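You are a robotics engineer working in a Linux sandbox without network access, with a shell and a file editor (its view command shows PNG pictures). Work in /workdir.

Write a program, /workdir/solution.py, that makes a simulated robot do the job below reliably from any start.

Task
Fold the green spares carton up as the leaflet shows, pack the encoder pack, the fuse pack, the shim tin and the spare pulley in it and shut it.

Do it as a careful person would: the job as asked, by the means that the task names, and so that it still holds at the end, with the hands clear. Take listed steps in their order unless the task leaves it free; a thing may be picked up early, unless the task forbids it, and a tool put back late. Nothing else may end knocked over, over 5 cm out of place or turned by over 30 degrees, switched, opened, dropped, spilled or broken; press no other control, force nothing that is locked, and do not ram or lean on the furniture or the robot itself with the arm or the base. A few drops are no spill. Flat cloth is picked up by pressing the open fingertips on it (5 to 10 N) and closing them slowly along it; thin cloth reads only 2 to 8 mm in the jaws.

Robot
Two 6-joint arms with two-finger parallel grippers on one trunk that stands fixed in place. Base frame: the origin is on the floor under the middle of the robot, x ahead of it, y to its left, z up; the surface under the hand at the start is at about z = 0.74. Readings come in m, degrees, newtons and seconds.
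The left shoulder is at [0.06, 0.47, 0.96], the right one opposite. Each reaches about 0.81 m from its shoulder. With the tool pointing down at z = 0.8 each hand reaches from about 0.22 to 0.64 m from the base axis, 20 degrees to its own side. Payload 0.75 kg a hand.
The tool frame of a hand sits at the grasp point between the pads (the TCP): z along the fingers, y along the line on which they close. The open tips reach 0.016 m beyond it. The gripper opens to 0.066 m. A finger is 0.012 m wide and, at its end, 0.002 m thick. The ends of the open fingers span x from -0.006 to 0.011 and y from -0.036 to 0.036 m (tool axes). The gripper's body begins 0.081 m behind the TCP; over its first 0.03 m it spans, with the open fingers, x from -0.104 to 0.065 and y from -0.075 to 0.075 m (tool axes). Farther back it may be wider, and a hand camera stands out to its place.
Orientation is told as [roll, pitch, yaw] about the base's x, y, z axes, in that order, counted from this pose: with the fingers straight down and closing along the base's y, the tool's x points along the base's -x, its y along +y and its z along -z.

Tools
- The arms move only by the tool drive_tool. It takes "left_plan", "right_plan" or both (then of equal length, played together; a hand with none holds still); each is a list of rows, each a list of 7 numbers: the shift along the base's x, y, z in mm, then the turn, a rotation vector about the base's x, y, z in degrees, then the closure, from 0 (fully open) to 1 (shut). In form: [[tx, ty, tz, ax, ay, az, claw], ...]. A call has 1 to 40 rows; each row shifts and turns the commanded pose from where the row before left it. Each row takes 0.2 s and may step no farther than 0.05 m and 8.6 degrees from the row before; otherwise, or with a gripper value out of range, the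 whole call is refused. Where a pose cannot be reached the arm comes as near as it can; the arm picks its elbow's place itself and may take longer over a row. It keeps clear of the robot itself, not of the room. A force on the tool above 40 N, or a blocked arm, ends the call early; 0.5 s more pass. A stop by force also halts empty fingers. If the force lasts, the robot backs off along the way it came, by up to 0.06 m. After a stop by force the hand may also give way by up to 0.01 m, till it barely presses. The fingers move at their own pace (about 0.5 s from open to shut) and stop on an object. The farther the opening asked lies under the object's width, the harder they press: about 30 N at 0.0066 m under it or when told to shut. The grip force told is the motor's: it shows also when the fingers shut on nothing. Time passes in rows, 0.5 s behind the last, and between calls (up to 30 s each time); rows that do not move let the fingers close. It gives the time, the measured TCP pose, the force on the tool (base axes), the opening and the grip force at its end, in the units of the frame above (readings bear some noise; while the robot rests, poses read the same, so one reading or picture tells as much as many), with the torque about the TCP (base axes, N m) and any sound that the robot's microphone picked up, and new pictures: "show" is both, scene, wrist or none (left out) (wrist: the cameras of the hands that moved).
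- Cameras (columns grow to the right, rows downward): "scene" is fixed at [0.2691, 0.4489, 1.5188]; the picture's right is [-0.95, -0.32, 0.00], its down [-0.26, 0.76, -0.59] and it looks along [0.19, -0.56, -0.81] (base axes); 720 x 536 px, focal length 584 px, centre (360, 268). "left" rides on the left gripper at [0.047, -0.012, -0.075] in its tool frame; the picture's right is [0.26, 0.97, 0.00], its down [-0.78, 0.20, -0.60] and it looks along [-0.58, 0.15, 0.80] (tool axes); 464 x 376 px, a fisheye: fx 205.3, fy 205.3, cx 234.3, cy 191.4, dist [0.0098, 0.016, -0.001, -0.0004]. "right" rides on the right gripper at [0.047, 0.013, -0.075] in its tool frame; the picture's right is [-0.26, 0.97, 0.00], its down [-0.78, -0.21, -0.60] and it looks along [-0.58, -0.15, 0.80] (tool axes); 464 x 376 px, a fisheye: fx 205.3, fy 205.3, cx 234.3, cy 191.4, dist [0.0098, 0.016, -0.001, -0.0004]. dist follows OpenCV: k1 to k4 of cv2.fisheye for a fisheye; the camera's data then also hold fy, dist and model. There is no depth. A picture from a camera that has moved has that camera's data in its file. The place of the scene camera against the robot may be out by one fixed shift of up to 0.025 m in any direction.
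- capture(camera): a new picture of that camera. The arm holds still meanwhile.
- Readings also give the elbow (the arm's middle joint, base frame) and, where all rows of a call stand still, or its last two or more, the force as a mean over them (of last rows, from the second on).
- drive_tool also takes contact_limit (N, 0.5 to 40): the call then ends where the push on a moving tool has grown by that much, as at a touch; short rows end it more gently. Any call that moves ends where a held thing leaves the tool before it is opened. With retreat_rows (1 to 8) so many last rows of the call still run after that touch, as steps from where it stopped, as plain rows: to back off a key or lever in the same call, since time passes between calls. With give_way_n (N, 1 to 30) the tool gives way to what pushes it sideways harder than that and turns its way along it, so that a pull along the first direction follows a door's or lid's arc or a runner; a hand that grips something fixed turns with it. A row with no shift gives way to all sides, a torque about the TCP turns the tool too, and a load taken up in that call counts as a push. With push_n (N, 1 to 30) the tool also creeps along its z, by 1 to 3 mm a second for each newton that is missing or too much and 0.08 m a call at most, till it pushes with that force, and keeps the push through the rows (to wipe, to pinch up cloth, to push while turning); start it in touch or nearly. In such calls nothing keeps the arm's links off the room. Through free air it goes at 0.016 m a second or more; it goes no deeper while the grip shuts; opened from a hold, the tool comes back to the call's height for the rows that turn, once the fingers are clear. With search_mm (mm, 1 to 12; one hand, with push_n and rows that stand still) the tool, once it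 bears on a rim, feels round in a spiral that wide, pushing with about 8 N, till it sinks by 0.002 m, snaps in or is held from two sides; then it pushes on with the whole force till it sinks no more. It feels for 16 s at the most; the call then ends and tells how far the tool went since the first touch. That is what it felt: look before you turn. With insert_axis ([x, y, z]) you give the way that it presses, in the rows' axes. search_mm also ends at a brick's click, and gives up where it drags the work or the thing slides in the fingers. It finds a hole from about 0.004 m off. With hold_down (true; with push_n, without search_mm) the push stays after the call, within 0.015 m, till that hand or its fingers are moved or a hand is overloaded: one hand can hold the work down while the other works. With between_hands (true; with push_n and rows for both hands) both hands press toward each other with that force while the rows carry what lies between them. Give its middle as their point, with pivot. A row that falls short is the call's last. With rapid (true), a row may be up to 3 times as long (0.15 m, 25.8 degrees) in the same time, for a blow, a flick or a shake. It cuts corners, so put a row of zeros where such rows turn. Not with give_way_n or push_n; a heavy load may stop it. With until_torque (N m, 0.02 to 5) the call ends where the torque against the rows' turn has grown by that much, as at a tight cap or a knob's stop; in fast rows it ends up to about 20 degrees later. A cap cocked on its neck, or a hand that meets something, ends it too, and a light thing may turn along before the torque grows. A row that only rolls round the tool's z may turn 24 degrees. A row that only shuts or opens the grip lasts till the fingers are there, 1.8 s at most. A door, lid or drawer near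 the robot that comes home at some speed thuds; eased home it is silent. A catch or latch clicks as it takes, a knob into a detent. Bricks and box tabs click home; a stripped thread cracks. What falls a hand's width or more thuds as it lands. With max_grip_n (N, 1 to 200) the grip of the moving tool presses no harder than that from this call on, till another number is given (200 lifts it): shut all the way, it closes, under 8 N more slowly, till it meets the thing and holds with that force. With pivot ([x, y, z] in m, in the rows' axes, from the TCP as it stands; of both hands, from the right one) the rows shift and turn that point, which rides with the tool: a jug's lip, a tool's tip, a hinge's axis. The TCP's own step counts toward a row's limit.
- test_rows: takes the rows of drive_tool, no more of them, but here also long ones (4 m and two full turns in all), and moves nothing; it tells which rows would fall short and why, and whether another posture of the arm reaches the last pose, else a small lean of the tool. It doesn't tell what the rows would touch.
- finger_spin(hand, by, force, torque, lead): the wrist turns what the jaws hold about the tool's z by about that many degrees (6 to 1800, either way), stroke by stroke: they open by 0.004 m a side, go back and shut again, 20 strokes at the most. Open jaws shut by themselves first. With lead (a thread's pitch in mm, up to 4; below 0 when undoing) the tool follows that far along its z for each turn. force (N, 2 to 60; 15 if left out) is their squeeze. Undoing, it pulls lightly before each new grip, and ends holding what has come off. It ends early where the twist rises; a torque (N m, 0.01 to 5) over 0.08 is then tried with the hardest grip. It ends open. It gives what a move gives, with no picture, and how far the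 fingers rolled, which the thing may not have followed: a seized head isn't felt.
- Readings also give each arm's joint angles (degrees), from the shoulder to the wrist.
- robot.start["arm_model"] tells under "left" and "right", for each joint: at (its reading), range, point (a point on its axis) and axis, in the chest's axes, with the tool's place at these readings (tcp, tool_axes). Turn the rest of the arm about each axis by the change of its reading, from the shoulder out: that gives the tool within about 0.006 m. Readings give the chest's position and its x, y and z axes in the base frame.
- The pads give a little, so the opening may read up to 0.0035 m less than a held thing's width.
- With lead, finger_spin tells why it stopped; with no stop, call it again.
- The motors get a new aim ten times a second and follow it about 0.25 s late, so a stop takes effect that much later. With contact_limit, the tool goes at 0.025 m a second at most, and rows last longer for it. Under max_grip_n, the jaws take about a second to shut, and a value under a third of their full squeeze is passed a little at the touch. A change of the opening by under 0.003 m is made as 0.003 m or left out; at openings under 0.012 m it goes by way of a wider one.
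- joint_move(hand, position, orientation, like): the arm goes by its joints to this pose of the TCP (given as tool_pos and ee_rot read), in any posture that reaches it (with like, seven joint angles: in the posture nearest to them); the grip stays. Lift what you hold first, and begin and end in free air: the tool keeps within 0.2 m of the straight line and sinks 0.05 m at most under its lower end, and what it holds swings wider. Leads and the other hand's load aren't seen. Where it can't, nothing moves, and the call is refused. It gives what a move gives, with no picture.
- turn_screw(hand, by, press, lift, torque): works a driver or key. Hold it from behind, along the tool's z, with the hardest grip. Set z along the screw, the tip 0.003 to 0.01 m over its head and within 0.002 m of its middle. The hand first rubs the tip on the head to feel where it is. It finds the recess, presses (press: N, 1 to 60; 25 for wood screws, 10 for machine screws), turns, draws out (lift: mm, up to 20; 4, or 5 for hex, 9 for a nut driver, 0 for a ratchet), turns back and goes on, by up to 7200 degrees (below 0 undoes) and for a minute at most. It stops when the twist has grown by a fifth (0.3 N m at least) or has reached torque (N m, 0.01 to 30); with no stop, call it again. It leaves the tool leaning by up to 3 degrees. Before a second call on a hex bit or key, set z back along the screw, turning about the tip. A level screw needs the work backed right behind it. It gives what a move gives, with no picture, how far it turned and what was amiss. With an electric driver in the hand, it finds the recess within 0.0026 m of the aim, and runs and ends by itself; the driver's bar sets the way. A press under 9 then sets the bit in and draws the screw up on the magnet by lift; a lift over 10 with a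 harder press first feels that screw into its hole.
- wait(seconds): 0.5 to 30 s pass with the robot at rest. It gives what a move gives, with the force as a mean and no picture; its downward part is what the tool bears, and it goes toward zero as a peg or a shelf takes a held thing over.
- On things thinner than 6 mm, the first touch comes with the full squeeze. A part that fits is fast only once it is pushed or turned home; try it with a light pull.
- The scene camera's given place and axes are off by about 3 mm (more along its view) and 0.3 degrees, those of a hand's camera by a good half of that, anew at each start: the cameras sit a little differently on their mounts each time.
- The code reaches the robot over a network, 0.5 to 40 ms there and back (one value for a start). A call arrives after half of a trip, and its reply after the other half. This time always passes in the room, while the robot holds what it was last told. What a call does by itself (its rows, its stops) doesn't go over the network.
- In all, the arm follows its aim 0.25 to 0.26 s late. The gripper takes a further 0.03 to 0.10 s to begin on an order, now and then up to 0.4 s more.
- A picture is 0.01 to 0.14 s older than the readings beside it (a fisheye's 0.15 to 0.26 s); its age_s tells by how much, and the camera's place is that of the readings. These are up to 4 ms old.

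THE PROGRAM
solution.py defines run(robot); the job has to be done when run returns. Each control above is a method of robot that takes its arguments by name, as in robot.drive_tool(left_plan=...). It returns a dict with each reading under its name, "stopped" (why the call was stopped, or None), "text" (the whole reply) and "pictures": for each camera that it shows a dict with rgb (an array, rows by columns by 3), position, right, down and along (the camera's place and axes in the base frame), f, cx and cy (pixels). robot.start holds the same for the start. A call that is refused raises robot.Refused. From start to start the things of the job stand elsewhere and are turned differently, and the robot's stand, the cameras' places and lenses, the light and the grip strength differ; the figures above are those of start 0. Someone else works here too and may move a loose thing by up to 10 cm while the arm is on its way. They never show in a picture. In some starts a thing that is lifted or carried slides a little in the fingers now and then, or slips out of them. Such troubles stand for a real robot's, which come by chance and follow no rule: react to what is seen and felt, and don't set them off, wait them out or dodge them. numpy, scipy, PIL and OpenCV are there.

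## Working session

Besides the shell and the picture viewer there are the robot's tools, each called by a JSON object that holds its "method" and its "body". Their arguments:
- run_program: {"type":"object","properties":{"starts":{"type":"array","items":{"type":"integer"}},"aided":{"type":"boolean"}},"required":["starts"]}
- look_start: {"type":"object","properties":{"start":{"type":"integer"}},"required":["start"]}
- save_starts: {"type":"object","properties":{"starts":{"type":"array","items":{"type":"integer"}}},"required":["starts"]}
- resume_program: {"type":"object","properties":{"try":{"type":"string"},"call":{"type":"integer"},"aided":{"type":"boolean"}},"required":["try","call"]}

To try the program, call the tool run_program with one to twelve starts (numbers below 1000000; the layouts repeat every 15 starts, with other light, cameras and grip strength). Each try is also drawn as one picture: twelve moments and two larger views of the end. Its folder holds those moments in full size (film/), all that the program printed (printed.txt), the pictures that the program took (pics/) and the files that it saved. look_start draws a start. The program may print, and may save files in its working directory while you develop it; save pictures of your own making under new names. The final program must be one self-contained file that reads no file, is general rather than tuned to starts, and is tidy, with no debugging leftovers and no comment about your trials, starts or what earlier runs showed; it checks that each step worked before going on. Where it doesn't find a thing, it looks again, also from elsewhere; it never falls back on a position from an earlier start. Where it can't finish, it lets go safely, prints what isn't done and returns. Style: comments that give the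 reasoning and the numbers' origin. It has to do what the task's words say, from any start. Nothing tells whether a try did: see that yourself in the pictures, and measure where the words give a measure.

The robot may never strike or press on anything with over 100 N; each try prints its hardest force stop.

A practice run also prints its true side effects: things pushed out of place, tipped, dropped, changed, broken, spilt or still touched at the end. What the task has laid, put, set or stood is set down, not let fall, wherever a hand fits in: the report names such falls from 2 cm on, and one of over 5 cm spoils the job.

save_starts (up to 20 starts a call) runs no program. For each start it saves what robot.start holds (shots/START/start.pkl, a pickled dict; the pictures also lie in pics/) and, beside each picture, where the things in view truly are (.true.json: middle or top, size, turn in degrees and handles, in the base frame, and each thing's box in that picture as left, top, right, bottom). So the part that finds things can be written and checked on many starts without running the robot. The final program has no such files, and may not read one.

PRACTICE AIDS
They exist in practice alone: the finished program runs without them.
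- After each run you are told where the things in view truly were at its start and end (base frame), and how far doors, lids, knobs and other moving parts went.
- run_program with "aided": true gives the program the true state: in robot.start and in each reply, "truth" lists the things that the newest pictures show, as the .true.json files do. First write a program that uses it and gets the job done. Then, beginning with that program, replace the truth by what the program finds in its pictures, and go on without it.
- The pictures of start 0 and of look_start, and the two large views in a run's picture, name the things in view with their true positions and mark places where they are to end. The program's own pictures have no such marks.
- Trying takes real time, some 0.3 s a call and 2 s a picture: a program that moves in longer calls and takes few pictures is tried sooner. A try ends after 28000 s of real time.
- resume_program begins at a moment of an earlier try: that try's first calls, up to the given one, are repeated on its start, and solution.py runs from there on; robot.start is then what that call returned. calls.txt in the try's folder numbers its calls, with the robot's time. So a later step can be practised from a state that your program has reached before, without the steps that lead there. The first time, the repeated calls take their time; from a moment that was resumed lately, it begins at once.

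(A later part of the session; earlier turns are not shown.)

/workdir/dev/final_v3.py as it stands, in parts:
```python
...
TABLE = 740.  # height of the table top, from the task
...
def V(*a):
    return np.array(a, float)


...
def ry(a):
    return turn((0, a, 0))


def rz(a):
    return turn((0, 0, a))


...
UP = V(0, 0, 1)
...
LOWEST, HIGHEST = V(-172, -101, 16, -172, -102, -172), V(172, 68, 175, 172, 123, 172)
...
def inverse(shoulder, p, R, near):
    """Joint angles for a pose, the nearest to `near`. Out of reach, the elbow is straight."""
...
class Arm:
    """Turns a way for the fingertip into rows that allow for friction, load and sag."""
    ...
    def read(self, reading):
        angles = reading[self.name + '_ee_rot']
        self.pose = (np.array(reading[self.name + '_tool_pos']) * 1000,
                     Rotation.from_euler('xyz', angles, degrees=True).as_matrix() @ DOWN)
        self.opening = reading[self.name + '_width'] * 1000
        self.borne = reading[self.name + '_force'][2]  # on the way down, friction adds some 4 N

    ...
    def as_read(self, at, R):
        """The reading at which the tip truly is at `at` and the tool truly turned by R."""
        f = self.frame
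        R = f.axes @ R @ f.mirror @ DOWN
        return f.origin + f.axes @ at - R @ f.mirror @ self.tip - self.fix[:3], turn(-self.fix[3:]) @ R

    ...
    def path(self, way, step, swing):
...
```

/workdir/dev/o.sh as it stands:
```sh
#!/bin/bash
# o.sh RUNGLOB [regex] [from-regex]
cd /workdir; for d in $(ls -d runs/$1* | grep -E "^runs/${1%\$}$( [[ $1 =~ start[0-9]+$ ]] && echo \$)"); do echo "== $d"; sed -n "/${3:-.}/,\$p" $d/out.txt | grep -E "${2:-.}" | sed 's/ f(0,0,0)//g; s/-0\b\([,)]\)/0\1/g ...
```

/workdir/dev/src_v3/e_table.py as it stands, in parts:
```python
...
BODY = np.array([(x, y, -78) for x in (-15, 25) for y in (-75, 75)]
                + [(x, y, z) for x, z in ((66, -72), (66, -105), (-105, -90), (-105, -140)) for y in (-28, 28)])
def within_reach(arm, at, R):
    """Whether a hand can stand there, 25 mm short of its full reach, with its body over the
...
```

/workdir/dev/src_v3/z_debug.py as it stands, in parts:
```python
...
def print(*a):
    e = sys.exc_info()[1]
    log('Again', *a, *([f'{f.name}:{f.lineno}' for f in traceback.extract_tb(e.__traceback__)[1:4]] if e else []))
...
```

{"method": "run_program", "body": {"starts": [60,63,66,69,72,74]}}

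```text
start 60: the program ran to its end; ended at 1023 s after 586 calls; force stops 0; side effects: none; picture: runs/102_start60/film.png
truly, at the start (base frame, m): green spares carton middle [0.386, 0.015, 0.741], turned -96.0 degrees; encoder pack middle [0.357, 0.216, 0.749], turned 75.0 degrees; green spares carton inside top [0.388, 0.015, 0.743], turned -96.0 degrees; fuse pack middle [0.584, -0.201, 0.749], turned 51.0 degrees; shim tin middle [0.363, -0.15, 0.749], turned -88.0 degrees; spare pulley middle [0.478, 0.217, 0.748], turned 172.0 degrees; green spares carton left front ear middle [0.314, 0.137, 0.741], turned to -0.0 degrees (shut 90.0, open 0.0); green spares carton left side middle [0.398, 0.128, 0.741], turned to 0.0 degrees (shut 90.0, open 0.0); green spares carton front wall middle [0.304, 0.024, 0.741], turned to -0.0 degrees (shut 90.0, open 0.0); green spares carton wall top middle [0.279, 0.027, 0.741], turned to -0.0 degrees (shut 90.0, open 0.0); green spares carton inner wall middle [0.255, 0.029, 0.741], turned to 0.0 degrees (shut 90.0, open 0.0); green spares carton left back ear middle [0.48, 0.119, 0.741], turned to 0.0 degrees (shut 90.0, open 0.0); green spares carton right front ear middle [0.29, -0.088, 0.741], turned to -0.0 degrees (shut 90.0, open 0.0); green spares carton right side middle [0.375, -0.097, 0.741], turned to 0.0 degrees (shut 90.0, open 0.0); green spares carton back wall middle [0.469, 0.007, 0.741], turned to -0.0 degrees (shut 90.0, open 0.0); yellow tray middle [0.405, 0.32, 0.752], turned -180.0 degrees
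truly, at the end (base frame, m): green spares carton inside top [0.385, -0.018, 0.743], turned -4.0 degrees; green spares carton wall top middle [0.381, -0.078, 0.785], turned to 83.0 degrees (shut 90.0, open 0.0); green spares carton front wall middle [0.381, -0.081, 0.763], turned to 89.4 degrees (shut 90.0, open 0.0); yellow tray middle [0.405, 0.32, 0.752], turned -180.0 degrees; green spares carton inner wall middle [0.381, -0.074, 0.764], turned to 96.0 degrees (shut 90.0, open 0.0); green spares carton lid flap middle [0.382, -0.069, 0.767], turned to 86.6 degrees (shut 90.0, open 0.0); green spares carton back wall middle [0.389, 0.043, 0.763], turned to 87.1 degrees (shut 90.0, open 0.0); scrap tray middle [0.505, -0.32, 0.754], turned -90.0 degrees; green spares carton lid middle [0.385, -0.012, 0.785], turned to 92.8 degrees (shut 90.0, open 0.0); green spares carton right side middle [0.476, -0.025, 0.763], turned to 91.5 degrees (shut 90.0, open 0.0); green spares carton left lid wing middle [0.3, -0.009, 0.769], turned to 96.5 degrees (shut 90.0, open 0.0); green spares carton left side middle [0.294, -0.013, 0.763], turned to 91.7 degrees (shut 90.0, open 0.0); green wheel middle [0.455, -0.48, 0.901], turned -90.0 degrees; roller spacer middle [0.455, -0.48, 0.92], turned -90.0 degrees; roller bearing middle [0.455, -0.48, 0.937], turned -90.0 degrees; orange wheel middle [0.455, -0.48, 0.863], turned -90.0 degrees
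truly, parts that move: green spares carton left front ear turns from 90 (shut) to 0 (open) degrees: -0 at the start, -78.8 to 142.3 on the way, 89.6 at the end; green spares carton left side turns from 90 (shut) to 0 (open) degrees: 0 at the start, 0 to 160.7 on the way, 91.7 at the end; green spares carton front wall turns from 90 (shut) to 0 (open) degrees: -0 at the start, -0 to 90.7 on the way, 89.4 at the end; green spares carton wall top turns from 90 (shut) to 0 (open) degrees: -0 at the start, -0 to 98.6 on the way, 83 at the end; green spares carton inner wall turns from 90 (shut) to 0 (open) degrees: 0 at the start, 0 to 109.2 on the way, 96 at the end; green spares carton left back ear turns from 90 (shut) to 0 (open) degrees: 0 at the start, -78.8 to 154.9 on the way, 89.4 at the end; green spares carton right front ear turns from 90 (shut) to 0 (open) degrees: -0 at the start, -78.9 to 138.5 on the way, 89.6 at the end; green spares carton right side turns from 90 (shut) to 0 (open) degrees: 0 at the start, 0 to 160.7 on the way, 91.5 at the end
Trying to pack the shim tin: stopped in row 7 (right hand): the held thing left the tool; the commanded pose is now the measured one
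The carton is folded, packed and shut.

start 63: the program ran to its end; ended at 1045 s after 598 calls; force stops 0; side effects: none; picture: runs/102_start63/film.png
truly, at the start (base frame, m): green spares carton middle [0.353, 0.015, 0.741], turned -92.0 degrees; encoder pack middle [0.292, 0.222, 0.749], turned 142.0 degrees; green spares carton inside top [0.355, 0.015, 0.743], turned -92.0 degrees; fuse pack middle [0.49, -0.204, 0.749], turned 100.0 degrees; shim tin middle [0.343, -0.16, 0.749], turned -18.0 degrees; spare pulley middle [0.528, 0.197, 0.748], turned -132.0 degrees; green spares carton left side middle [0.358, 0.128, 0.741], turned to 0.0 degrees (shut 90.0, open 0.0); green spares carton left back ear middle [0.44, 0.124, 0.741], turned to 0.0 degrees (shut 90.0, open 0.0); green spares carton left front ear middle [0.272, 0.131, 0.741], turned to -0.0 degrees (shut 90.0, open 0.0); yellow tray middle [0.405, 0.32, 0.752], turned -180.0 degrees; green spares carton left lid wing middle [0.521, 0.111, 0.741], turned to 0.0 degrees (shut 90.0, open 0.0); green spares carton back wall middle [0.436, 0.012, 0.741], turned to -0.0 degrees (shut 90.0, open 0.0); green spares carton front wall middle [0.27, 0.018, 0.741], turned to -0.0 degrees (shut 90.0, open 0.0); green spares carton wall top middle [0.245, 0.019, 0.741], turned to -0.0 degrees (shut 90.0, open 0.0); green spares carton inner wall middle [0.221, 0.02, 0.741], turned to -0.0 degrees (shut 90.0, open 0.0); green spares carton lid middle [0.514, 0.008, 0.741], turned to -0.0 degrees (shut 90.0, open 0.0)
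truly, at the end (base frame, m): green spares carton inside top [0.381, -0.016, 0.743], turned -3.0 degrees; green spares carton wall top middle [0.378, -0.076, 0.785], turned to 83.4 degrees (shut 90.0, open 0.0); green spares carton front wall middle [0.378, -0.079, 0.763], turned to 89.3 degrees (shut 90.0, open 0.0); yellow tray middle [0.405, 0.32, 0.752], turned -180.0 degrees; green spares carton inner wall middle [0.378, -0.072, 0.764], turned to 95.6 degrees (shut 90.0, open 0.0); green spares carton lid flap middle [0.378, -0.068, 0.763], turned to 84.8 degrees (shut 90.0, open 0.0); green spares carton back wall middle [0.385, 0.045, 0.763], turned to 87.2 degrees (shut 90.0, open 0.0); scrap tray middle [0.505, -0.32, 0.754], turned -90.0 degrees; green spares carton lid middle [0.382, -0.01, 0.783], turned to 94.7 degrees (shut 90.0, open 0.0); green spares carton right side middle [0.473, -0.022, 0.763], turned to 89.8 degrees (shut 90.0, open 0.0); green spares carton left lid wing middle [0.295, -0.008, 0.767], turned to 91.8 degrees (shut 90.0, open 0.0); green spares carton left side middle [0.29, -0.012, 0.763], turned to 90.4 degrees (shut 90.0, open 0.0); green wheel middle [0.455, -0.48, 0.901], turned -90.0 degrees; roller spacer middle [0.455, -0.48, 0.92], turned -90.0 degrees; roller bearing middle [0.455, -0.48, 0.937], turned -90.0 degrees; orange wheel middle [0.455, -0.48, 0.863], turned -90.0 degrees
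truly, parts that move: green spares carton left side turns from 90 (shut) to 0 (open) degrees: 0 at the start, 0 to 160.6 on the way, 90.4 at the end; green spares carton left back ear turns from 90 (shut) to 0 (open) degrees: 0 at the start, -78.4 to 155.2 on the way, 89.4 at the end; green spares carton left front ear turns from 90 (shut) to 0 (open) degrees: -0 at the start, -78.4 to 141.6 on the way, 89.6 at the end; green spares carton left lid wing turns from 90 (shut) to 0 (open) degrees: 0 at the start, -0.5 to 166.3 on the way, 91.8 at the end; green spares carton back wall turns from 90 (shut) to 0 (open) degrees: -0 at the start, -0.2 to 90.6 on the way, 87.2 at the end; green spares carton front wall turns from 90 (shut) to 0 (open) degrees: -0 at the start, -0 to 90.7 on the way, 89.3 at the end; green spares carton wall top turns from 90 (shut) to 0 (open) degrees: -0 at the start, -0 to 98.5 on the way, 83.4 at the end; green spares carton inner wall turns from 90 (shut) to 0 (open) degrees: -0 at the start, -0 to 109.8 on the way, 95.6 at the end
The carton is folded, packed and shut.

start 66: the program ran to its end; ended at 576 s after 347 calls; force stops 4, the hardest at 40 N; side effects: none; picture: runs/102_start66/film.png
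truly, at the start (base frame, m): green spares carton middle [0.389, 0.121, 0.741], turned -88.0 degrees; encoder pack middle [0.413, 0.32, 0.749], turned -14.0 degrees; green spares carton inside top [0.391, 0.121, 0.743], turned -88.0 degrees; fuse pack middle [0.472, -0.077, 0.749], turned 106.0 degrees; shim tin middle [0.308, -0.143, 0.749], turned 119.0 degrees; spare pulley middle [0.489, 0.302, 0.748], turned 88.0 degrees; green spares carton right front ear middle [0.307, 0.005, 0.741], turned to -0.0 degrees (shut 90.0, open 0.0); green spares carton right side middle [0.392, 0.008, 0.741], turned to 0.0 degrees (shut 90.0, open 0.0); green spares carton right back ear middle [0.475, 0.01, 0.741], turned to 0.0 degrees (shut 90.0, open 0.0); green spares carton left front ear middle [0.3, 0.231, 0.741], turned to -0.0 degrees (shut 90.0, open 0.0); green spares carton left side middle [0.386, 0.234, 0.741], turned to 0.0 degrees (shut 90.0, open 0.0); green spares carton front wall middle [0.306, 0.118, 0.741], turned to -0.0 degrees (shut 90.0, open 0.0); green spares carton wall top middle [0.281, 0.117, 0.741], turned to -0.0 degrees (shut 90.0, open 0.0); yellow tray middle [0.405, 0.42, 0.752], turned -180.0 degrees; green spares carton inner wall middle [0.256, 0.117, 0.741], turned to 0.0 degrees (shut 90.0, open 0.0); green spares carton back wall middle [0.472, 0.123, 0.741], turned to -0.0 degrees (shut 90.0, open 0.0)
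truly, at the end (base frame, m): green spares carton middle [0.408, 0.04, 0.742], turned -92.0 degrees; encoder pack middle [0.413, 0.32, 0.749], turned -14.0 degrees; green spares carton inside top [0.41, 0.04, 0.743], turned -92.0 degrees; fuse pack middle [0.38, -0.234, 0.749], turned -178.0 degrees; shim tin middle [0.278, -0.233, 0.749], turned 119.0 degrees; spare pulley middle [0.489, 0.302, 0.748], turned 88.0 degrees; green spares carton left side middle [0.412, 0.13, 0.763], turned to 92.1 degrees (shut 90.0, open 0.0); green spares carton left back ear middle [0.488, 0.144, 0.763], turned to -44.4 degrees (shut 90.0, open 0.0); scrap tray middle [0.505, -0.22, 0.754], turned -90.0 degrees; green spares carton left front ear middle [0.352, 0.106, 0.762], turned to 88.5 degrees (shut 90.0, open 0.0); green spares carton right side middle [0.404, -0.051, 0.763], turned to 92.1 degrees (shut 90.0, open 0.0); green spares carton right back ear middle [0.48, -0.071, 0.763], turned to -42.6 degrees (shut 90.0, open 0.0); green wheel middle [0.455, -0.38, 0.901], turned -90.0 degrees; roller spacer middle [0.455, -0.38, 0.882], turned -90.0 degrees; roller spacer middle [0.455, -0.38, 0.92], turned -90.0 degrees; orange wheel middle [0.455, -0.38, 0.863], turned -90.0 degrees
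truly, parts that move: green spares carton right front ear turns from 90 (shut) to 0 (open) degrees: -0 at the start, -78.1 to 138.5 on the way, 88.5 at the end; green spares carton right side turns from 90 (shut) to 0 (open) degrees: 0 at the start, -0.1 to 161.1 on the way, 92.1 at the end; green spares carton right back ear turns from 90 (shut) to 0 (open) degrees: 0 at the start, -78.1 to 0.1 on the way, -42.6 at the end; green spares carton left front ear turns from 90 (shut) to 0 (open) degrees: -0 at the start, -78.4 to 135.6 on the way, 88.5 at the end; green spares carton left side turns from 90 (shut) to 0 (open) degrees: 0 at the start, 0 to 160.5 on the way, 92.1 at the end; green spares carton front wall turns from 90 (shut) to 0 (open) degrees: -0 at the start, -0 to 90.7 on the way, 52.3 at the end; green spares carton wall top turns from 90 (shut) to 0 (open) degrees: -0 at the start, -0 to 99 on the way, 56.5 at the end; green spares carton inner wall turns from 90 (shut) to 0 (open) degrees: 0 at the start, 0 to 104.9 on the way, 52.6 at the end
Trying to fold the right side up: stopped in row 1 (right hand): the force on the tool passed its limit at 40 N (the readings are from after the stop); the commanded pose is now the measured one
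Trying to roll the inner wall in and lock it: the double wall is not in the fingers
Trying to roll the inner wall in and lock it: stopped in row 2 (right hand): the force on the tool passed its limit at 40 N (the readings are from after the stop); the commanded pose is now the measured one
Trying to roll the inner wall in and lock it: stopped in row 2 (right hand): the force on the tool passed its limit at 40 N (the readings are from after the stop); the commanded pose is now the measured one
Trying to roll the inner wall in and lock it: stopped in row 2 (right hand): the force on the tool passed its limit at 40 N (the readings are from after the stop); the commanded pose is now the measured one
Not done: roll the inner wall in and lock it; fold the right back ear in; fold the left back ear in; fold the back wall up; fold the left wing; fold the right wing; fold the tuck; raise the lid; pack the encoder pack; pack the fuse pack; pack the shim tin; pack the spare pulley; crease the lid; shut the lid

start 69: the program ran to its end; ended at 1017 s after 582 calls; force stops 0; side effects: none; picture: runs/102_start69/film.png
truly, at the start (base frame, m): green spares carton middle [0.354, 0.025, 0.741], turned -86.0 degrees; encoder pack middle [0.384, 0.191, 0.749], turned -86.0 degrees; green spares carton inside top [0.356, 0.025, 0.743], turned -86.0 degrees; fuse pack middle [0.431, -0.191, 0.749], turned -102.0 degrees; shim tin middle [0.293, -0.195, 0.749], turned -70.0 degrees; spare pulley middle [0.567, 0.194, 0.748], turned 90.0 degrees; green spares carton left side middle [0.347, 0.138, 0.741], turned to 0.0 degrees (shut 90.0, open 0.0); green spares carton right side middle [0.361, -0.088, 0.741], turned to 0.0 degrees (shut 90.0, open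 0.0); green spares carton left back ear middle [0.429, 0.143, 0.741], turned to 0.0 degrees (shut 90.0, open 0.0); yellow tray middle [0.405, 0.32, 0.752], turned -180.0 degrees; green spares carton right back ear middle [0.444, -0.082, 0.741], turned to 0.0 degrees (shut 90.0, open 0.0); green spares carton right front ear middle [0.276, -0.093, 0.741], turned to -0.0 degrees (shut 90.0, open 0.0); green spares carton left front ear middle [0.261, 0.132, 0.741], turned to -0.0 degrees (shut 90.0, open 0.0); scrap tray middle [0.505, -0.32, 0.754], turned -90.0 degrees; green spares carton left lid wing middle [0.511, 0.138, 0.741], turned to 0.0 degrees (shut 90.0, open 0.0); roller thumb nut middle [0.455, -0.48, 0.95], turned -90.0 degrees
truly, at the end (base frame, m): green spares carton inside top [0.388, -0.027, 0.743], turned 0.0 degrees; green spares carton wall top middle [0.388, -0.087, 0.785], turned to 83.5 degrees (shut 90.0, open 0.0); green spares carton front wall middle [0.388, -0.09, 0.763], turned to 89.4 degrees (shut 90.0, open 0.0); green spares carton lid flap middle [0.388, -0.078, 0.762], turned to 84.4 degrees (shut 90.0, open 0.0); yellow tray middle [0.405, 0.32, 0.752], turned -180.0 degrees; scrap tray middle [0.505, -0.32, 0.754], turned -90.0 degrees; green spares carton back wall middle [0.388, 0.034, 0.763], turned to 87.3 degrees (shut 90.0, open 0.0); green spares carton lid middle [0.388, -0.021, 0.782], turned to 95.2 degrees (shut 90.0, open 0.0); green spares carton right side middle [0.479, -0.028, 0.763], turned to 91.3 degrees (shut 90.0, open 0.0); green spares carton left lid wing middle [0.303, -0.023, 0.766], turned to 95.4 degrees (shut 90.0, open 0.0); green spares carton left side middle [0.297, -0.028, 0.763], turned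 to 91.3 degrees (shut 90.0, open 0.0); green wheel middle [0.455, -0.48, 0.901], turned -90.0 degrees; roller spacer middle [0.455, -0.48, 0.92], turned -90.0 degrees; roller bearing middle [0.455, -0.48, 0.937], turned -90.0 degrees; orange wheel middle [0.455, -0.48, 0.863], turned -90.0 degrees; roller thumb nut middle [0.455, -0.48, 0.95], turned -90.0 degrees
truly, parts that move: green spares carton left side turns from 90 (shut) to 0 (open) degrees: 0 at the start, 0 to 160.5 on the way, 91.3 at the end; green spares carton right side turns from 90 (shut) to 0 (open) degrees: 0 at the start, 0 to 160.5 on the way, 91.3 at the end; green spares carton left back ear turns from 90 (shut) to 0 (open) degrees: 0 at the start, -78.2 to 160.1 on the way, 90.3 at the end; green spares carton right back ear turns from 90 (shut) to 0 (open) degrees: 0 at the start, -78.2 to 164.1 on the way, 90.1 at the end; green spares carton right front ear turns from 90 (shut) to 0 (open) degrees: -0 at the start, -78.3 to 141.7 on the way, 89.6 at the end; green spares carton left front ear turns from 90 (shut) to 0 (open) degrees: -0 at the start, -78.2 to 142.4 on the way, 89.6 at the end; green spares carton left lid wing turns from 90 (shut) to 0 (open) degrees: 0 at the start, 0 to 170.1 on the way, 95.4 at the end; green spares carton back wall turns from 90 (shut) to 0 (open) degrees: -0 at the start, -0.5 to 90.8 on the way, 87.3 at the end
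Trying to clear a place: the fingers do not get down beside the encoder pack
The carton is folded, packed and shut.

start 72: the program ran to its end; ended at 113 s after 97 calls; force stops 0; side effects: none; picture: runs/102_start72/film.png
truly, at the start (base frame, m): green spares carton middle [0.403, 0.104, 0.741], turned -69.0 degrees; encoder pack middle [0.381, 0.312, 0.749], turned -115.0 degrees; green spares carton inside top [0.404, 0.105, 0.743], turned -69.0 degrees; fuse pack middle [0.536, -0.042, 0.749], turned -166.0 degrees; shim tin middle [0.34, -0.104, 0.749], turned 12.0 degrees; spare pulley middle [0.304, 0.338, 0.748], turned -174.0 degrees; green spares carton right front ear middle [0.363, -0.032, 0.741], turned to -0.0 degrees (shut 90.0, open 0.0); green spares carton inner wall middle [0.279, 0.057, 0.741], turned to -0.0 degrees (shut 90.0, open 0.0); green spares carton wall top middle [0.302, 0.065, 0.741], turned to -0.0 degrees (shut 90.0, open 0.0); green spares carton front wall middle [0.325, 0.074, 0.741], turned to -0.0 degrees (shut 90.0, open 0.0); green spares carton right side middle [0.443, -0.001, 0.741], turned to 0.0 degrees (shut 90.0, open 0.0); yellow tray middle [0.455, 0.42, 0.752], turned -180.0 degrees; green spares carton left lid wing middle [0.519, 0.259, 0.741], turned to 0.0 degrees (shut 90.0, open 0.0); green spares carton left back ear middle [0.439, 0.239, 0.741], turned to 0.0 degrees (shut 90.0, open 0.0); green spares carton left front ear middle [0.282, 0.179, 0.741], turned to -0.0 degrees (shut 90.0, open 0.0); green spares carton right back ear middle [0.52, 0.028, 0.741], turned to 0.0 degrees (shut 90.0, open 0.0)
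truly, at the end (base frame, m): green spares carton middle [0.403, 0.104, 0.741], turned -69.0 degrees; encoder pack middle [0.381, 0.312, 0.749], turned -115.0 degrees; green spares carton inside top [0.404, 0.105, 0.743], turned -69.0 degrees; fuse pack middle [0.606, -0.01, 0.749], turned -166.0 degrees; shim tin middle [0.34, -0.104, 0.749], turned 12.0 degrees; spare pulley middle [0.304, 0.338, 0.748], turned -174.0 degrees; green spares carton left back ear middle [0.439, 0.239, 0.741], turned to 0.0 degrees (shut 90.0, open 0.0); green spares carton left side middle [0.362, 0.21, 0.741], turned to 0.0 degrees (shut 90.0, open 0.0); green spares carton left lid wing middle [0.519, 0.259, 0.741], turned to 0.0 degrees (shut 90.0, open 0.0); green spares carton back wall middle [0.48, 0.134, 0.741], turned to -0.0 degrees (shut 90.0, open 0.0); scrap tray middle [0.555, -0.22, 0.754], turned -90.0 degrees; green spares carton left front ear middle [0.282, 0.179, 0.741], turned to -0.0 degrees (shut 90.0, open 0.0); green spares carton right front ear middle [0.363, -0.032, 0.741], turned to -0.0 degrees (shut 90.0, open 0.0); green spares carton lid middle [0.553, 0.162, 0.741], turned to -0.0 degrees (shut 90.0, open 0.0); green spares carton right side middle [0.443, -0.001, 0.741], turned to 0.0 degrees (shut 90.0, open 0.0); green spares carton front wall middle [0.325, 0.074, 0.741], turned to -0.0 degrees (shut 90.0, open 0.0)
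truly, parts that move: green spares carton right front ear turns from 90 (shut) to 0 (open) degrees: -0 at the start, -0 to -0 on the way, -0 at the end; green spares carton inner wall turns from 90 (shut) to 0 (open) degrees: -0 at the start, -0 to -0 on the way, -0 at the end; green spares carton wall top turns from 90 (shut) to 0 (open) degrees: -0 at the start, -0 to -0 on the way, -0 at the end; green spares carton front wall turns from 90 (shut) to 0 (open) degrees: -0 at the start, -0 to -0 on the way, -0 at the end; green spares carton right side turns from 90 (shut) to 0 (open) degrees: 0 at the start, 0 to 0 on the way, 0 at the end; green spares carton left lid wing turns from 90 (shut) to 0 (open) degrees: 0 at the start, 0 to 0 on the way, 0 at the end; green spares carton left back ear turns from 90 (shut) to 0 (open) degrees: 0 at the start, 0 to 0 on the way, 0 at the end; green spares carton left front ear turns from 90 (shut) to 0 (open) degrees: -0 at the start, -0 to -0 on the way, -0 at the end
Trying to clear a place: the fuse pack is not in the fingers
Trying to clear a place: the fuse pack is out of reach
Trying to clear a place: the fuse pack is out of reach
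Trying to clear a place: the fuse pack is out of reach
Not done: clear a place; slide the blank there; fold the right side up; fold the left side up; fold the left front ear in; fold the right front ear in; fold the front wall up; roll the inner wall in and lock it; fold the right back ear in; fold the left back ear in; fold the back wall up; fold the left wing; fold the right wing; fold the tuck; raise the lid; pack the encoder pack; pack the fuse pack; pack the shim tin; pack the spare pulley; crease the lid; shut the lid

start 74: the program ran to its end; ended at 999 s after 573 calls; force stops 0; side effects: none; picture: runs/102_start74/film.png
truly, at the start (base frame, m): green spares carton middle [0.374, 0.015, 0.741], turned -94.0 degrees; encoder pack middle [0.345, 0.214, 0.749], turned 73.0 degrees; green spares carton inside top [0.376, 0.015, 0.743], turned -94.0 degrees; fuse pack middle [0.414, -0.17, 0.749], turned -75.0 degrees; shim tin middle [0.313, -0.155, 0.749], turned 166.0 degrees; spare pulley middle [0.634, 0.177, 0.748], turned 143.0 degrees; green spares carton left front ear middle [0.297, 0.133, 0.741], turned to -0.0 degrees (shut 90.0, open 0.0); green spares carton left side middle [0.382, 0.128, 0.741], turned to 0.0 degrees (shut 90.0, open 0.0); green spares carton front wall middle [0.291, 0.02, 0.741], turned to -0.0 degrees (shut 90.0, open 0.0); green spares carton wall top middle [0.266, 0.022, 0.741], turned to -0.0 degrees (shut 90.0, open 0.0); green spares carton inner wall middle [0.242, 0.024, 0.741], turned to 0.0 degrees (shut 90.0, open 0.0); green spares carton left back ear middle [0.464, 0.122, 0.741], turned to 0.0 degrees (shut 90.0, open 0.0); green spares carton right front ear middle [0.281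, -0.092, 0.741], turned to -0.0 degrees (shut 90.0, open 0.0); green spares carton back wall middle [0.457, 0.009, 0.741], turned to -0.0 degrees (shut 90.0, open 0.0); yellow tray middle [0.405, 0.32, 0.752], turned -180.0 degrees; green spares carton right side middle [0.366, -0.098, 0.741], turned to 0.0 degrees (shut 90.0, open 0.0)
truly, at the end (base frame, m): green spares carton middle [0.387, -0.026, 0.741], turned -2.0 degrees; green spares carton inside top [0.387, -0.024, 0.743], turned -2.0 degrees; green spares carton wall top middle [0.385, -0.084, 0.785], turned to 83.3 degrees (shut 90.0, open 0.0); green spares carton front wall middle [0.384, -0.087, 0.763], turned to 89.4 degrees (shut 90.0, open 0.0); green spares carton lid flap middle [0.385, -0.076, 0.766], turned to 86.0 degrees (shut 90.0, open 0.0); yellow tray middle [0.405, 0.32, 0.752], turned -180.0 degrees; scrap tray middle [0.505, -0.32, 0.754], turned -90.0 degrees; green spares carton back wall middle [0.389, 0.037, 0.763], turned to 87.1 degrees (shut 90.0, open 0.0); green spares carton lid middle [0.387, -0.019, 0.784], turned to 93.5 degrees (shut 90.0, open 0.0); green spares carton right side middle [0.478, -0.029, 0.763], turned to 91.3 degrees (shut 90.0, open 0.0); green spares carton left lid wing middle [0.301, -0.018, 0.768], turned to 93.2 degrees (shut 90.0, open 0.0); green spares carton left side middle [0.296, -0.022, 0.763], turned to 91.7 degrees (shut 90.0, open 0.0); green wheel middle [0.455, -0.48, 0.901], turned -90.0 degrees; roller bearing middle [0.455, -0.48, 0.937], turned -90.0 degrees; orange wheel middle [0.455, -0.48, 0.863], turned -90.0 degrees; roller thumb nut middle [0.455, -0.48, 0.95], turned -90.0 degrees
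truly, parts that move: green spares carton left front ear turns from 90 (shut) to 0 (open) degrees: -0 at the start, -78.7 to 139.2 on the way, 89.6 at the end; green spares carton left side turns from 90 (shut) to 0 (open) degrees: 0 at the start, 0 to 160.7 on the way, 91.7 at the end; green spares carton front wall turns from 90 (shut) to 0 (open) degrees: -0 at the start, -0 to 90.7 on the way, 89.4 at the end; green spares carton wall top turns from 90 (shut) to 0 (open) degrees: -0 at the start, -0 to 98.1 on the way, 83.3 at the end; green spares carton inner wall turns from 90 (shut) to 0 (open) degrees: 0 at the start, 0 to 108.8 on the way, 95.6 at the end; green spares carton left back ear turns from 90 (shut) to 0 (open) degrees: 0 at the start, -78.7 to 151.7 on the way, 89.4 at the end; green spares carton right front ear turns from 90 (shut) to 0 (open) degrees: -0 at the start, -78.9 to 140.7 on the way, 89.6 at the end; green spares carton back wall turns from 90 (shut) to 0 (open) degrees: -0 at the start, -0.3 to 90.6 on the way, 87.1 at the end
The carton is folded, packed and shut.
```

```bash
cd /workdir
cat > /tmp/reach.py <<'E'
import sys; sys.path.insert(0,'/workdir/dev')
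exec(open('/workdir/dev/final_v3.py').read())
R0={f'{n}_{k}':v for n,s in (('left',1),('right',-1)) for k,v in (('ee_rot',[0,0,0]),('tool_pos',[.35,.15*s,1.0]),('width',.066),('force',[0,0,0]))}
arm=Arm('right',-1,R0)
for at in (606,-10),(640,0),(680,-100),(700,-200):
  print(at)
  for yaw in 14,40,-76:
    o=[]
    for lean in (-24,-36,-48,-60):
        p,tool=arm.as_read(V(*at,5),rz(yaw)@ry(lean)); q=inverse(arm.shoulder,p,tool,V(50,20,80,0,80,0)); body=p+BODY@tool.T-TABLE*UP
        o.append(f"{lean}:{'OK' if within_reach(arm,(*at,5),rz(yaw)@ry(lean)) else 'no'} q{np.round(q[[1,2,3,4]]).astype(int)} b{body[:,2].min():.0f}")
    print('  ',yaw,' | '.join(o))
print(LOWEST,HIGHEST)
E
python3 /tmp/reach.py; dev/m.sh "job(bot, last='locked')"; sed -n '/^def make_room/,/^def press_down/p' src/e_table.py
```

```text
(606, -10)
   14 -24:no q[ 80  11 -12  68] b60 | -36:no q[ 81  13 -22  55] b39 | -48:no q[ 69  45 -48  33] b17 | -60:no q[ 68  55 -86  30] b-6
   40 -24:no q[80 11  0 65] b60 | -36:no q[70 37  0 37] b39 | -48:no q[63 56 -1 12] b17 | -60:no q[63 66  1 -9] b-6
   -76 -24:no q[ 80  11 -21 101] b60 | -36:no q[ 82  11 -30 107] b39 | -48:no q[ 84  11 -40 112] b17 | -60:no q[ 86  11 -50 118] b-6
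(640, 0)
   14 -24:no q[ 80  11 -12  68] b60 | -36:no q[ 82  11 -21  56] b39 | -48:no q[ 85  11 -33  45] b17 | -60:no q[ 77  35 -68  30] b-6
   40 -24:no q[80 11  0 65] b60 | -36:no q[82 11  1 50] b39 | -48:no q[73 36  2 23] b17 | -60:no q[ 70  51 -71  -1] b-6
   -76 -24:no q[ 80  11 -21 101] b60 | -36:no q[ 81  11 -31 106] b39 | -48:no q[ 83  11 -41 112] b17 | -60:no q[ 86  11 -51 117] b-6
(680, -100)
   14 -24:no q[80 11 -8 66] b60 | -36:no q[ 79  17 -15  50] b39 | -48:no q[ 68  47 -41  25] b17 | -60:no q[ 67  58  84 -19] b-6
   40 -24:no q[80 11  5 65] b60 | -36:no q[75 26  9 44] b39 | -48:no q[66 51 29 18] b17 | -60:no q[ 65  61 -63 -12] b-6
   -76 -24:no q[ 80  11 -22  98] b60 | -36:no q[ 82  11 -33 102] b39 | -48:no q[ 84  11 -43 107] b17 | -60:no q[ 86  11 -54 111] b-6
(700, -200)
   14 -24:no q[80 11 -5 65] b60 | -36:no q[ 64  49 -12  32] b39 | -48:no q[ 60  64 -45  12] b17 | -60:no q[ 60  72  42 -16] b-6
   40 -24:no q[80 11  9 66] b60 | -36:no q[65 46 21 36] b39 | -48:no q[61 61 55 20] b17 | -60:no q[ 61  69 -68 -22] b-6
   -76 -24:no q[ 80  11 -23  95] b60 | -36:no q[ 82  11 -34  98] b39 | -48:no q[ 84  11 -45 102] b17 | -60:no q[ 87  11 -56 105] b-6
[-172. -101.   16. -172. -102. -172.] [172.  68. 175. 172. 123. 172.]
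def make_room(bot):
    """Lays aside the items that lie where the carton is to be folded. Someone may move one
    meanwhile, so it ends with a look that finds none there."""
    for _ in range(4):
        survey(bot, ITEMS)
        if bot.place is None:
            bot.place = bot.table.station(*TO_FOLD)
        names = [name for name in ITEMS if in_the_way(bot, name)]
        if not names:
            return
        for name in names:
            lay_aside(bot, pick_up(bot, name))
    raise Trouble('the items do not stay aside')


# ---------------------------------------------------------------- holding the carton

SLANT = rx(-45)             # near hand: the lower finger can slide under a flap
PRESS = rx(30) @ rz(-90)    # far hand: both fingertips down, the body out of the way
SIDES = ['left side', 'right side']
ASTRAY = 36                 # so far the work may push the blank before it is slid back


def press_down(bot, at, force, width=None, R=None):
```

{"method": "run_program", "body": {"starts": [66], "aided": true}}

```text
start 66: the program ran to its end; ended at 567 s after 345 calls; force stops 1, the hardest at 40 N; side effects: kit box is still touched; kit box inner is still touched; picture: runs/103_start66/film.png
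truly, at the start (base frame, m): green spares carton middle [0.389, 0.121, 0.741], turned -88.0 degrees; encoder pack middle [0.413, 0.32, 0.749], turned -14.0 degrees; green spares carton inside top [0.391, 0.121, 0.743], turned -88.0 degrees; fuse pack middle [0.472, -0.077, 0.749], turned 106.0 degrees; shim tin middle [0.308, -0.143, 0.749], turned 119.0 degrees; spare pulley middle [0.489, 0.302, 0.748], turned 88.0 degrees; green spares carton right front ear middle [0.307, 0.005, 0.741], turned to -0.0 degrees (shut 90.0, open 0.0); green spares carton right side middle [0.392, 0.008, 0.741], turned to 0.0 degrees (shut 90.0, open 0.0); green spares carton right back ear middle [0.475, 0.01, 0.741], turned to 0.0 degrees (shut 90.0, open 0.0); green spares carton left front ear middle [0.3, 0.231, 0.741], turned to -0.0 degrees (shut 90.0, open 0.0); green spares carton left side middle [0.386, 0.234, 0.741], turned to 0.0 degrees (shut 90.0, open 0.0); green spares carton front wall middle [0.306, 0.118, 0.741], turned to -0.0 degrees (shut 90.0, open 0.0); green spares carton wall top middle [0.281, 0.117, 0.741], turned to -0.0 degrees (shut 90.0, open 0.0); yellow tray middle [0.405, 0.42, 0.752], turned -180.0 degrees; green spares carton inner wall middle [0.256, 0.117, 0.741], turned to 0.0 degrees (shut 90.0, open 0.0); green spares carton back wall middle [0.472, 0.123, 0.741], turned to -0.0 degrees (shut 90.0, open 0.0)
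truly, at the end (base frame, m): green spares carton middle [0.419, 0.04, 0.741], turned -86.0 degrees; encoder pack middle [0.413, 0.32, 0.749], turned -14.0 degrees; green spares carton inside top [0.421, 0.04, 0.743], turned -86.0 degrees; fuse pack middle [0.38, -0.224, 0.749], turned -178.0 degrees; shim tin middle [0.288, -0.226, 0.749], turned 119.0 degrees; spare pulley middle [0.489, 0.302, 0.748], turned 88.0 degrees; green spares carton right front ear middle [0.364, -0.027, 0.762], turned to 89.0 degrees (shut 90.0, open 0.0); green spares carton back wall middle [0.502, 0.045, 0.741], turned to -0.0 degrees (shut 90.0, open 0.0); green spares carton inner wall middle [0.361, 0.037, 0.784], turned to 77.9 degrees (shut 90.0, open 0.0); green spares carton wall top middle [0.339, 0.035, 0.783], turned to 45.4 degrees (shut 90.0, open 0.0); green spares carton front wall middle [0.347, 0.036, 0.761], turned to 63.0 degrees (shut 90.0, open 0.0); green spares carton left back ear middle [0.487, 0.153, 0.764], turned to -45.1 degrees (shut 90.0, open 0.0); green spares carton left side middle [0.413, 0.131, 0.763], turned to 92.1 degrees (shut 90.0, open 0.0); green spares carton right side middle [0.424, -0.05, 0.763], turned to 92.1 degrees (shut 90.0, open 0.0); green spares carton lid middle [0.58, 0.05, 0.741], turned to 0.0 degrees (shut 90.0, open 0.0); green spares carton left front ear middle [0.356, 0.1, 0.762], turned to 88.8 degrees (shut 90.0, open 0.0)
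truly, parts that move: green spares carton right front ear turns from 90 (shut) to 0 (open) degrees: -0 at the start, -78.8 to 141.2 on the way, 89 at the end; green spares carton right side turns from 90 (shut) to 0 (open) degrees: 0 at the start, 0 to 161 on the way, 92.1 at the end; green spares carton right back ear turns from 90 (shut) to 0 (open) degrees: 0 at the start, -78.8 to 0.1 on the way, -42.9 at the end; green spares carton left front ear turns from 90 (shut) to 0 (open) degrees: -0 at the start, -78.9 to 137.5 on the way, 88.8 at the end; green spares carton left side turns from 90 (shut) to 0 (open) degrees: 0 at the start, 0 to 161 on the way, 92.1 at the end; green spares carton front wall turns from 90 (shut) to 0 (open) degrees: -0 at the start, -0 to 90.7 on the way, 63 at the end; green spares carton wall top turns from 90 (shut) to 0 (open) degrees: -0 at the start, -0 to 87.1 on the way, 45.4 at the end; green spares carton inner wall turns from 90 (shut) to 0 (open) degrees: 0 at the start, 0 to 104.3 on the way, 77.9 at the end
```

```bash
cd /workdir; W=200 dev/o.sh 103 "Again|FAIL|CRASH|STOP|^place|MARK|hardest"; sed -n '/MARK front/,$p' runs/103_start66/out.txt | cut -c1-150 | sed 's/ f(0,0,0)//g' | grep -E "roll_inner|pinch|lock_front|Again" | sed -n '1,4p;13,26p'
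```

```text
== runs/103_start66
place [395.  25.   0.] 200.0 {'enc': '(415,323,168)', 'fus': '(380,-226,4)', 'spa': '(491,304,0)', 'shi': '(287,-228,0)'}
MARK aside call 30 t 51.9
MARK out call 51 t 81.5
MARK side1 call 93 t 163.4
MARK side2 call 121 t 214.0
MARK ear1 call 142 t 255.4
MARK ear2 call 163 t 296.8
MARK front call 191 t 345.1
[392] roll_inner_wall:1645 R(-44,56,11) e(0.0,0.0,0.0) F(6,-11,0) w38/2 L(63,-31,6) e(0.0,0.0,0.0) F(1,-1,5) w66/0 STOP stopped in row 1 (right hand): the held thing left the tool; the commanded pose 
Again Trying to roll the inner wall in and lock it: the double wall is not in the fingers lock_front:1684 pinch:932
[447] roll_inner_wall:1645 R(-53,54,25) e(0.0,0.0,0.0) F(-1,2,-1) w38/1 L(65,-32,6) e(0.0,0.0,0.0) F(2,1,2) w66/0 STOP stopped in row 1 (right hand): the held thing left the tool; the commanded pose i
Again Trying to roll the inner wall in and lock it: the double wall is not in the fingers lock_front:1684 pinch:932
[507] roll_inner_wall:1645 R(-51,53,17) e(0.0,0.0,0.0) F(6,-9,0) w37/1 L(60,-34,6) e(0.0,0.0,0.0) F(2,1,2) w66/0 STOP stopped in row 1 (right hand): the held thing left the tool; the commanded pose is
Again Trying to roll the inner wall in and lock it: the double wall is not in the fingers lock_front:1684 pinch:932
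[567] roll_inner_wall:1643 R(-69,54,44) e(0.0,0.0,0.0) F(7,-9,2) w56/0 L(64,-32,6) e(0.0,0.0,0.0) F(2,1,4) w66/0 STOP stopped in row 2 (right hand): the force on the tool passed its limit at 40 N (the
Again Trying to roll the inner wall in and lock it: stopped in row 2 (right hand): the force on the tool passed its limit at 40 N (the readings are from after the stop); the commanded pose is now the 
FAIL gave up: roll the inner wall in and lock it 2367
[376] roll_inner_wall:1638 R(-148,53,82) e(1.3,-3.0,0.5) F(-1,2,2) w23/0 
   >> #31 roll_inner_wall:1638 r m0.81 fix(-3.2,0.9,-3.0,-1.8,-3.5,2.3) true (403,48,-2) est (-2.2,-6.2,-0.1)  ls=92 rs=92 lfe=88 rfe=88 lbe=-45 rbe=-
[378] roll_inner_wall:1639 R(-150,55,52) e(-0.6,-0.9,0.9) F(0,-1,4) w23/0 
[380] roll_inner_wall:1641 R(-96,56,82) e(4.3,-0.3,2.5) f(2,0,0) F(-6,9,0) w23/0 
[387] roll_inner_wall:1645 R(-56,58,29) e(3.9,1.8,0.1) f(2,0,-4) F(7,-12,-0) w42/0 L(62,-30,6) e(-0.3,0.2,0.0) f(-1,0,-15) F(-2,-1,18) w66/0 
[388] roll_inner_wall:1645 R(-47,61,24) e(4.3,4.1,0.4) f(2,0,-4) F(-5,7,4) w37/0 L(62,-30,6) e(-0.3,0.2,0.1) f(-1,-0,-15) F(3,0,17) w66/0 
[389] roll_inner_wall:1645 R(-47,59,19) e(-0.2,2.7,0.2) f(2,0,-4) F(-9,11,7) w37/2 L(62,-30,6) e(-0.3,0.2,-0.0) f(-1,-0,-15) F(2,1,18) w66/0 
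[391] roll_inner_wall:1645 R(-44,57,14) e(-0.7,0.5,-0.0) f(2,0,-5) F(-5,5,7) w37/5 L(62,-30,6) e(0.3,-0.4,-0.0) f(-1,-0,-15) F(5,2,16) w66/0 
[392] roll_inner_wall:1645 R(-44,56,11) e(0.0,0.0,0.0) F(6,-11,0) w38/2 L(63,-31,6) e(0.0,0.0,0.0) F(1,-1,5) w66/0 STOP stopped in r
[393] roll_inner_wall:1645 R(-44,57,3) e(-0.7,1.3,-6.1) f(2,0,-3) F(3,-8,3) w37/2 L(63,-31,7) e(0.4,-0.5,0.0) f(-1,-0,-15) F(7,4,16) w66/0 
[394] roll_inner_wall:1645 R(-44,57,3) e(0.0,2.4,-2.9) f(2,0,3) F(-6,7,-4) w37/4 L(63,-31,7) e(0.3,-0.5,0.1) f(-1,-0,-15) F(6,4,18) w66/0 
[396] pinch:928 R(-52,59,3) e(6.3,3.4,-1.5) f(0,0,8) F(12,-16,-9) w29/18 
[398] pinch:930 R(-52,60,4) e(-0.0,0.8,-1.2) f(0,0,3) F(2,-4,-6) w29/16 
Again Trying to roll the inner wall in and lock it: the double wall is not in the fingers lock_front:1684 pinch:932
[439] roll_inner_wall:1638 R(-115,54,114) e(-1.7,-1.7,1.5) F(-3,7,1) w56/0 
   >> #37 roll_inner_wall:1638 r m0.90 fix(-3.6,0.7,-4.3,-1.6,-4.1,2.1) true (406,42,0) est (-2.2,-4.9,-0.5)  ls=92 rs=92 lfe=88 rfe=88 lbe=-45 rbe=-4
[440] roll_inner_wall:1639 R(-114,56,83) e(-0.8,0.5,0.4) F(0,-1,4) w56/0 
[441] roll_inner_wall:1641 R(-94,56,64) e(-1.0,0.2,0.6) F(-6,8,2) w56/0 
```

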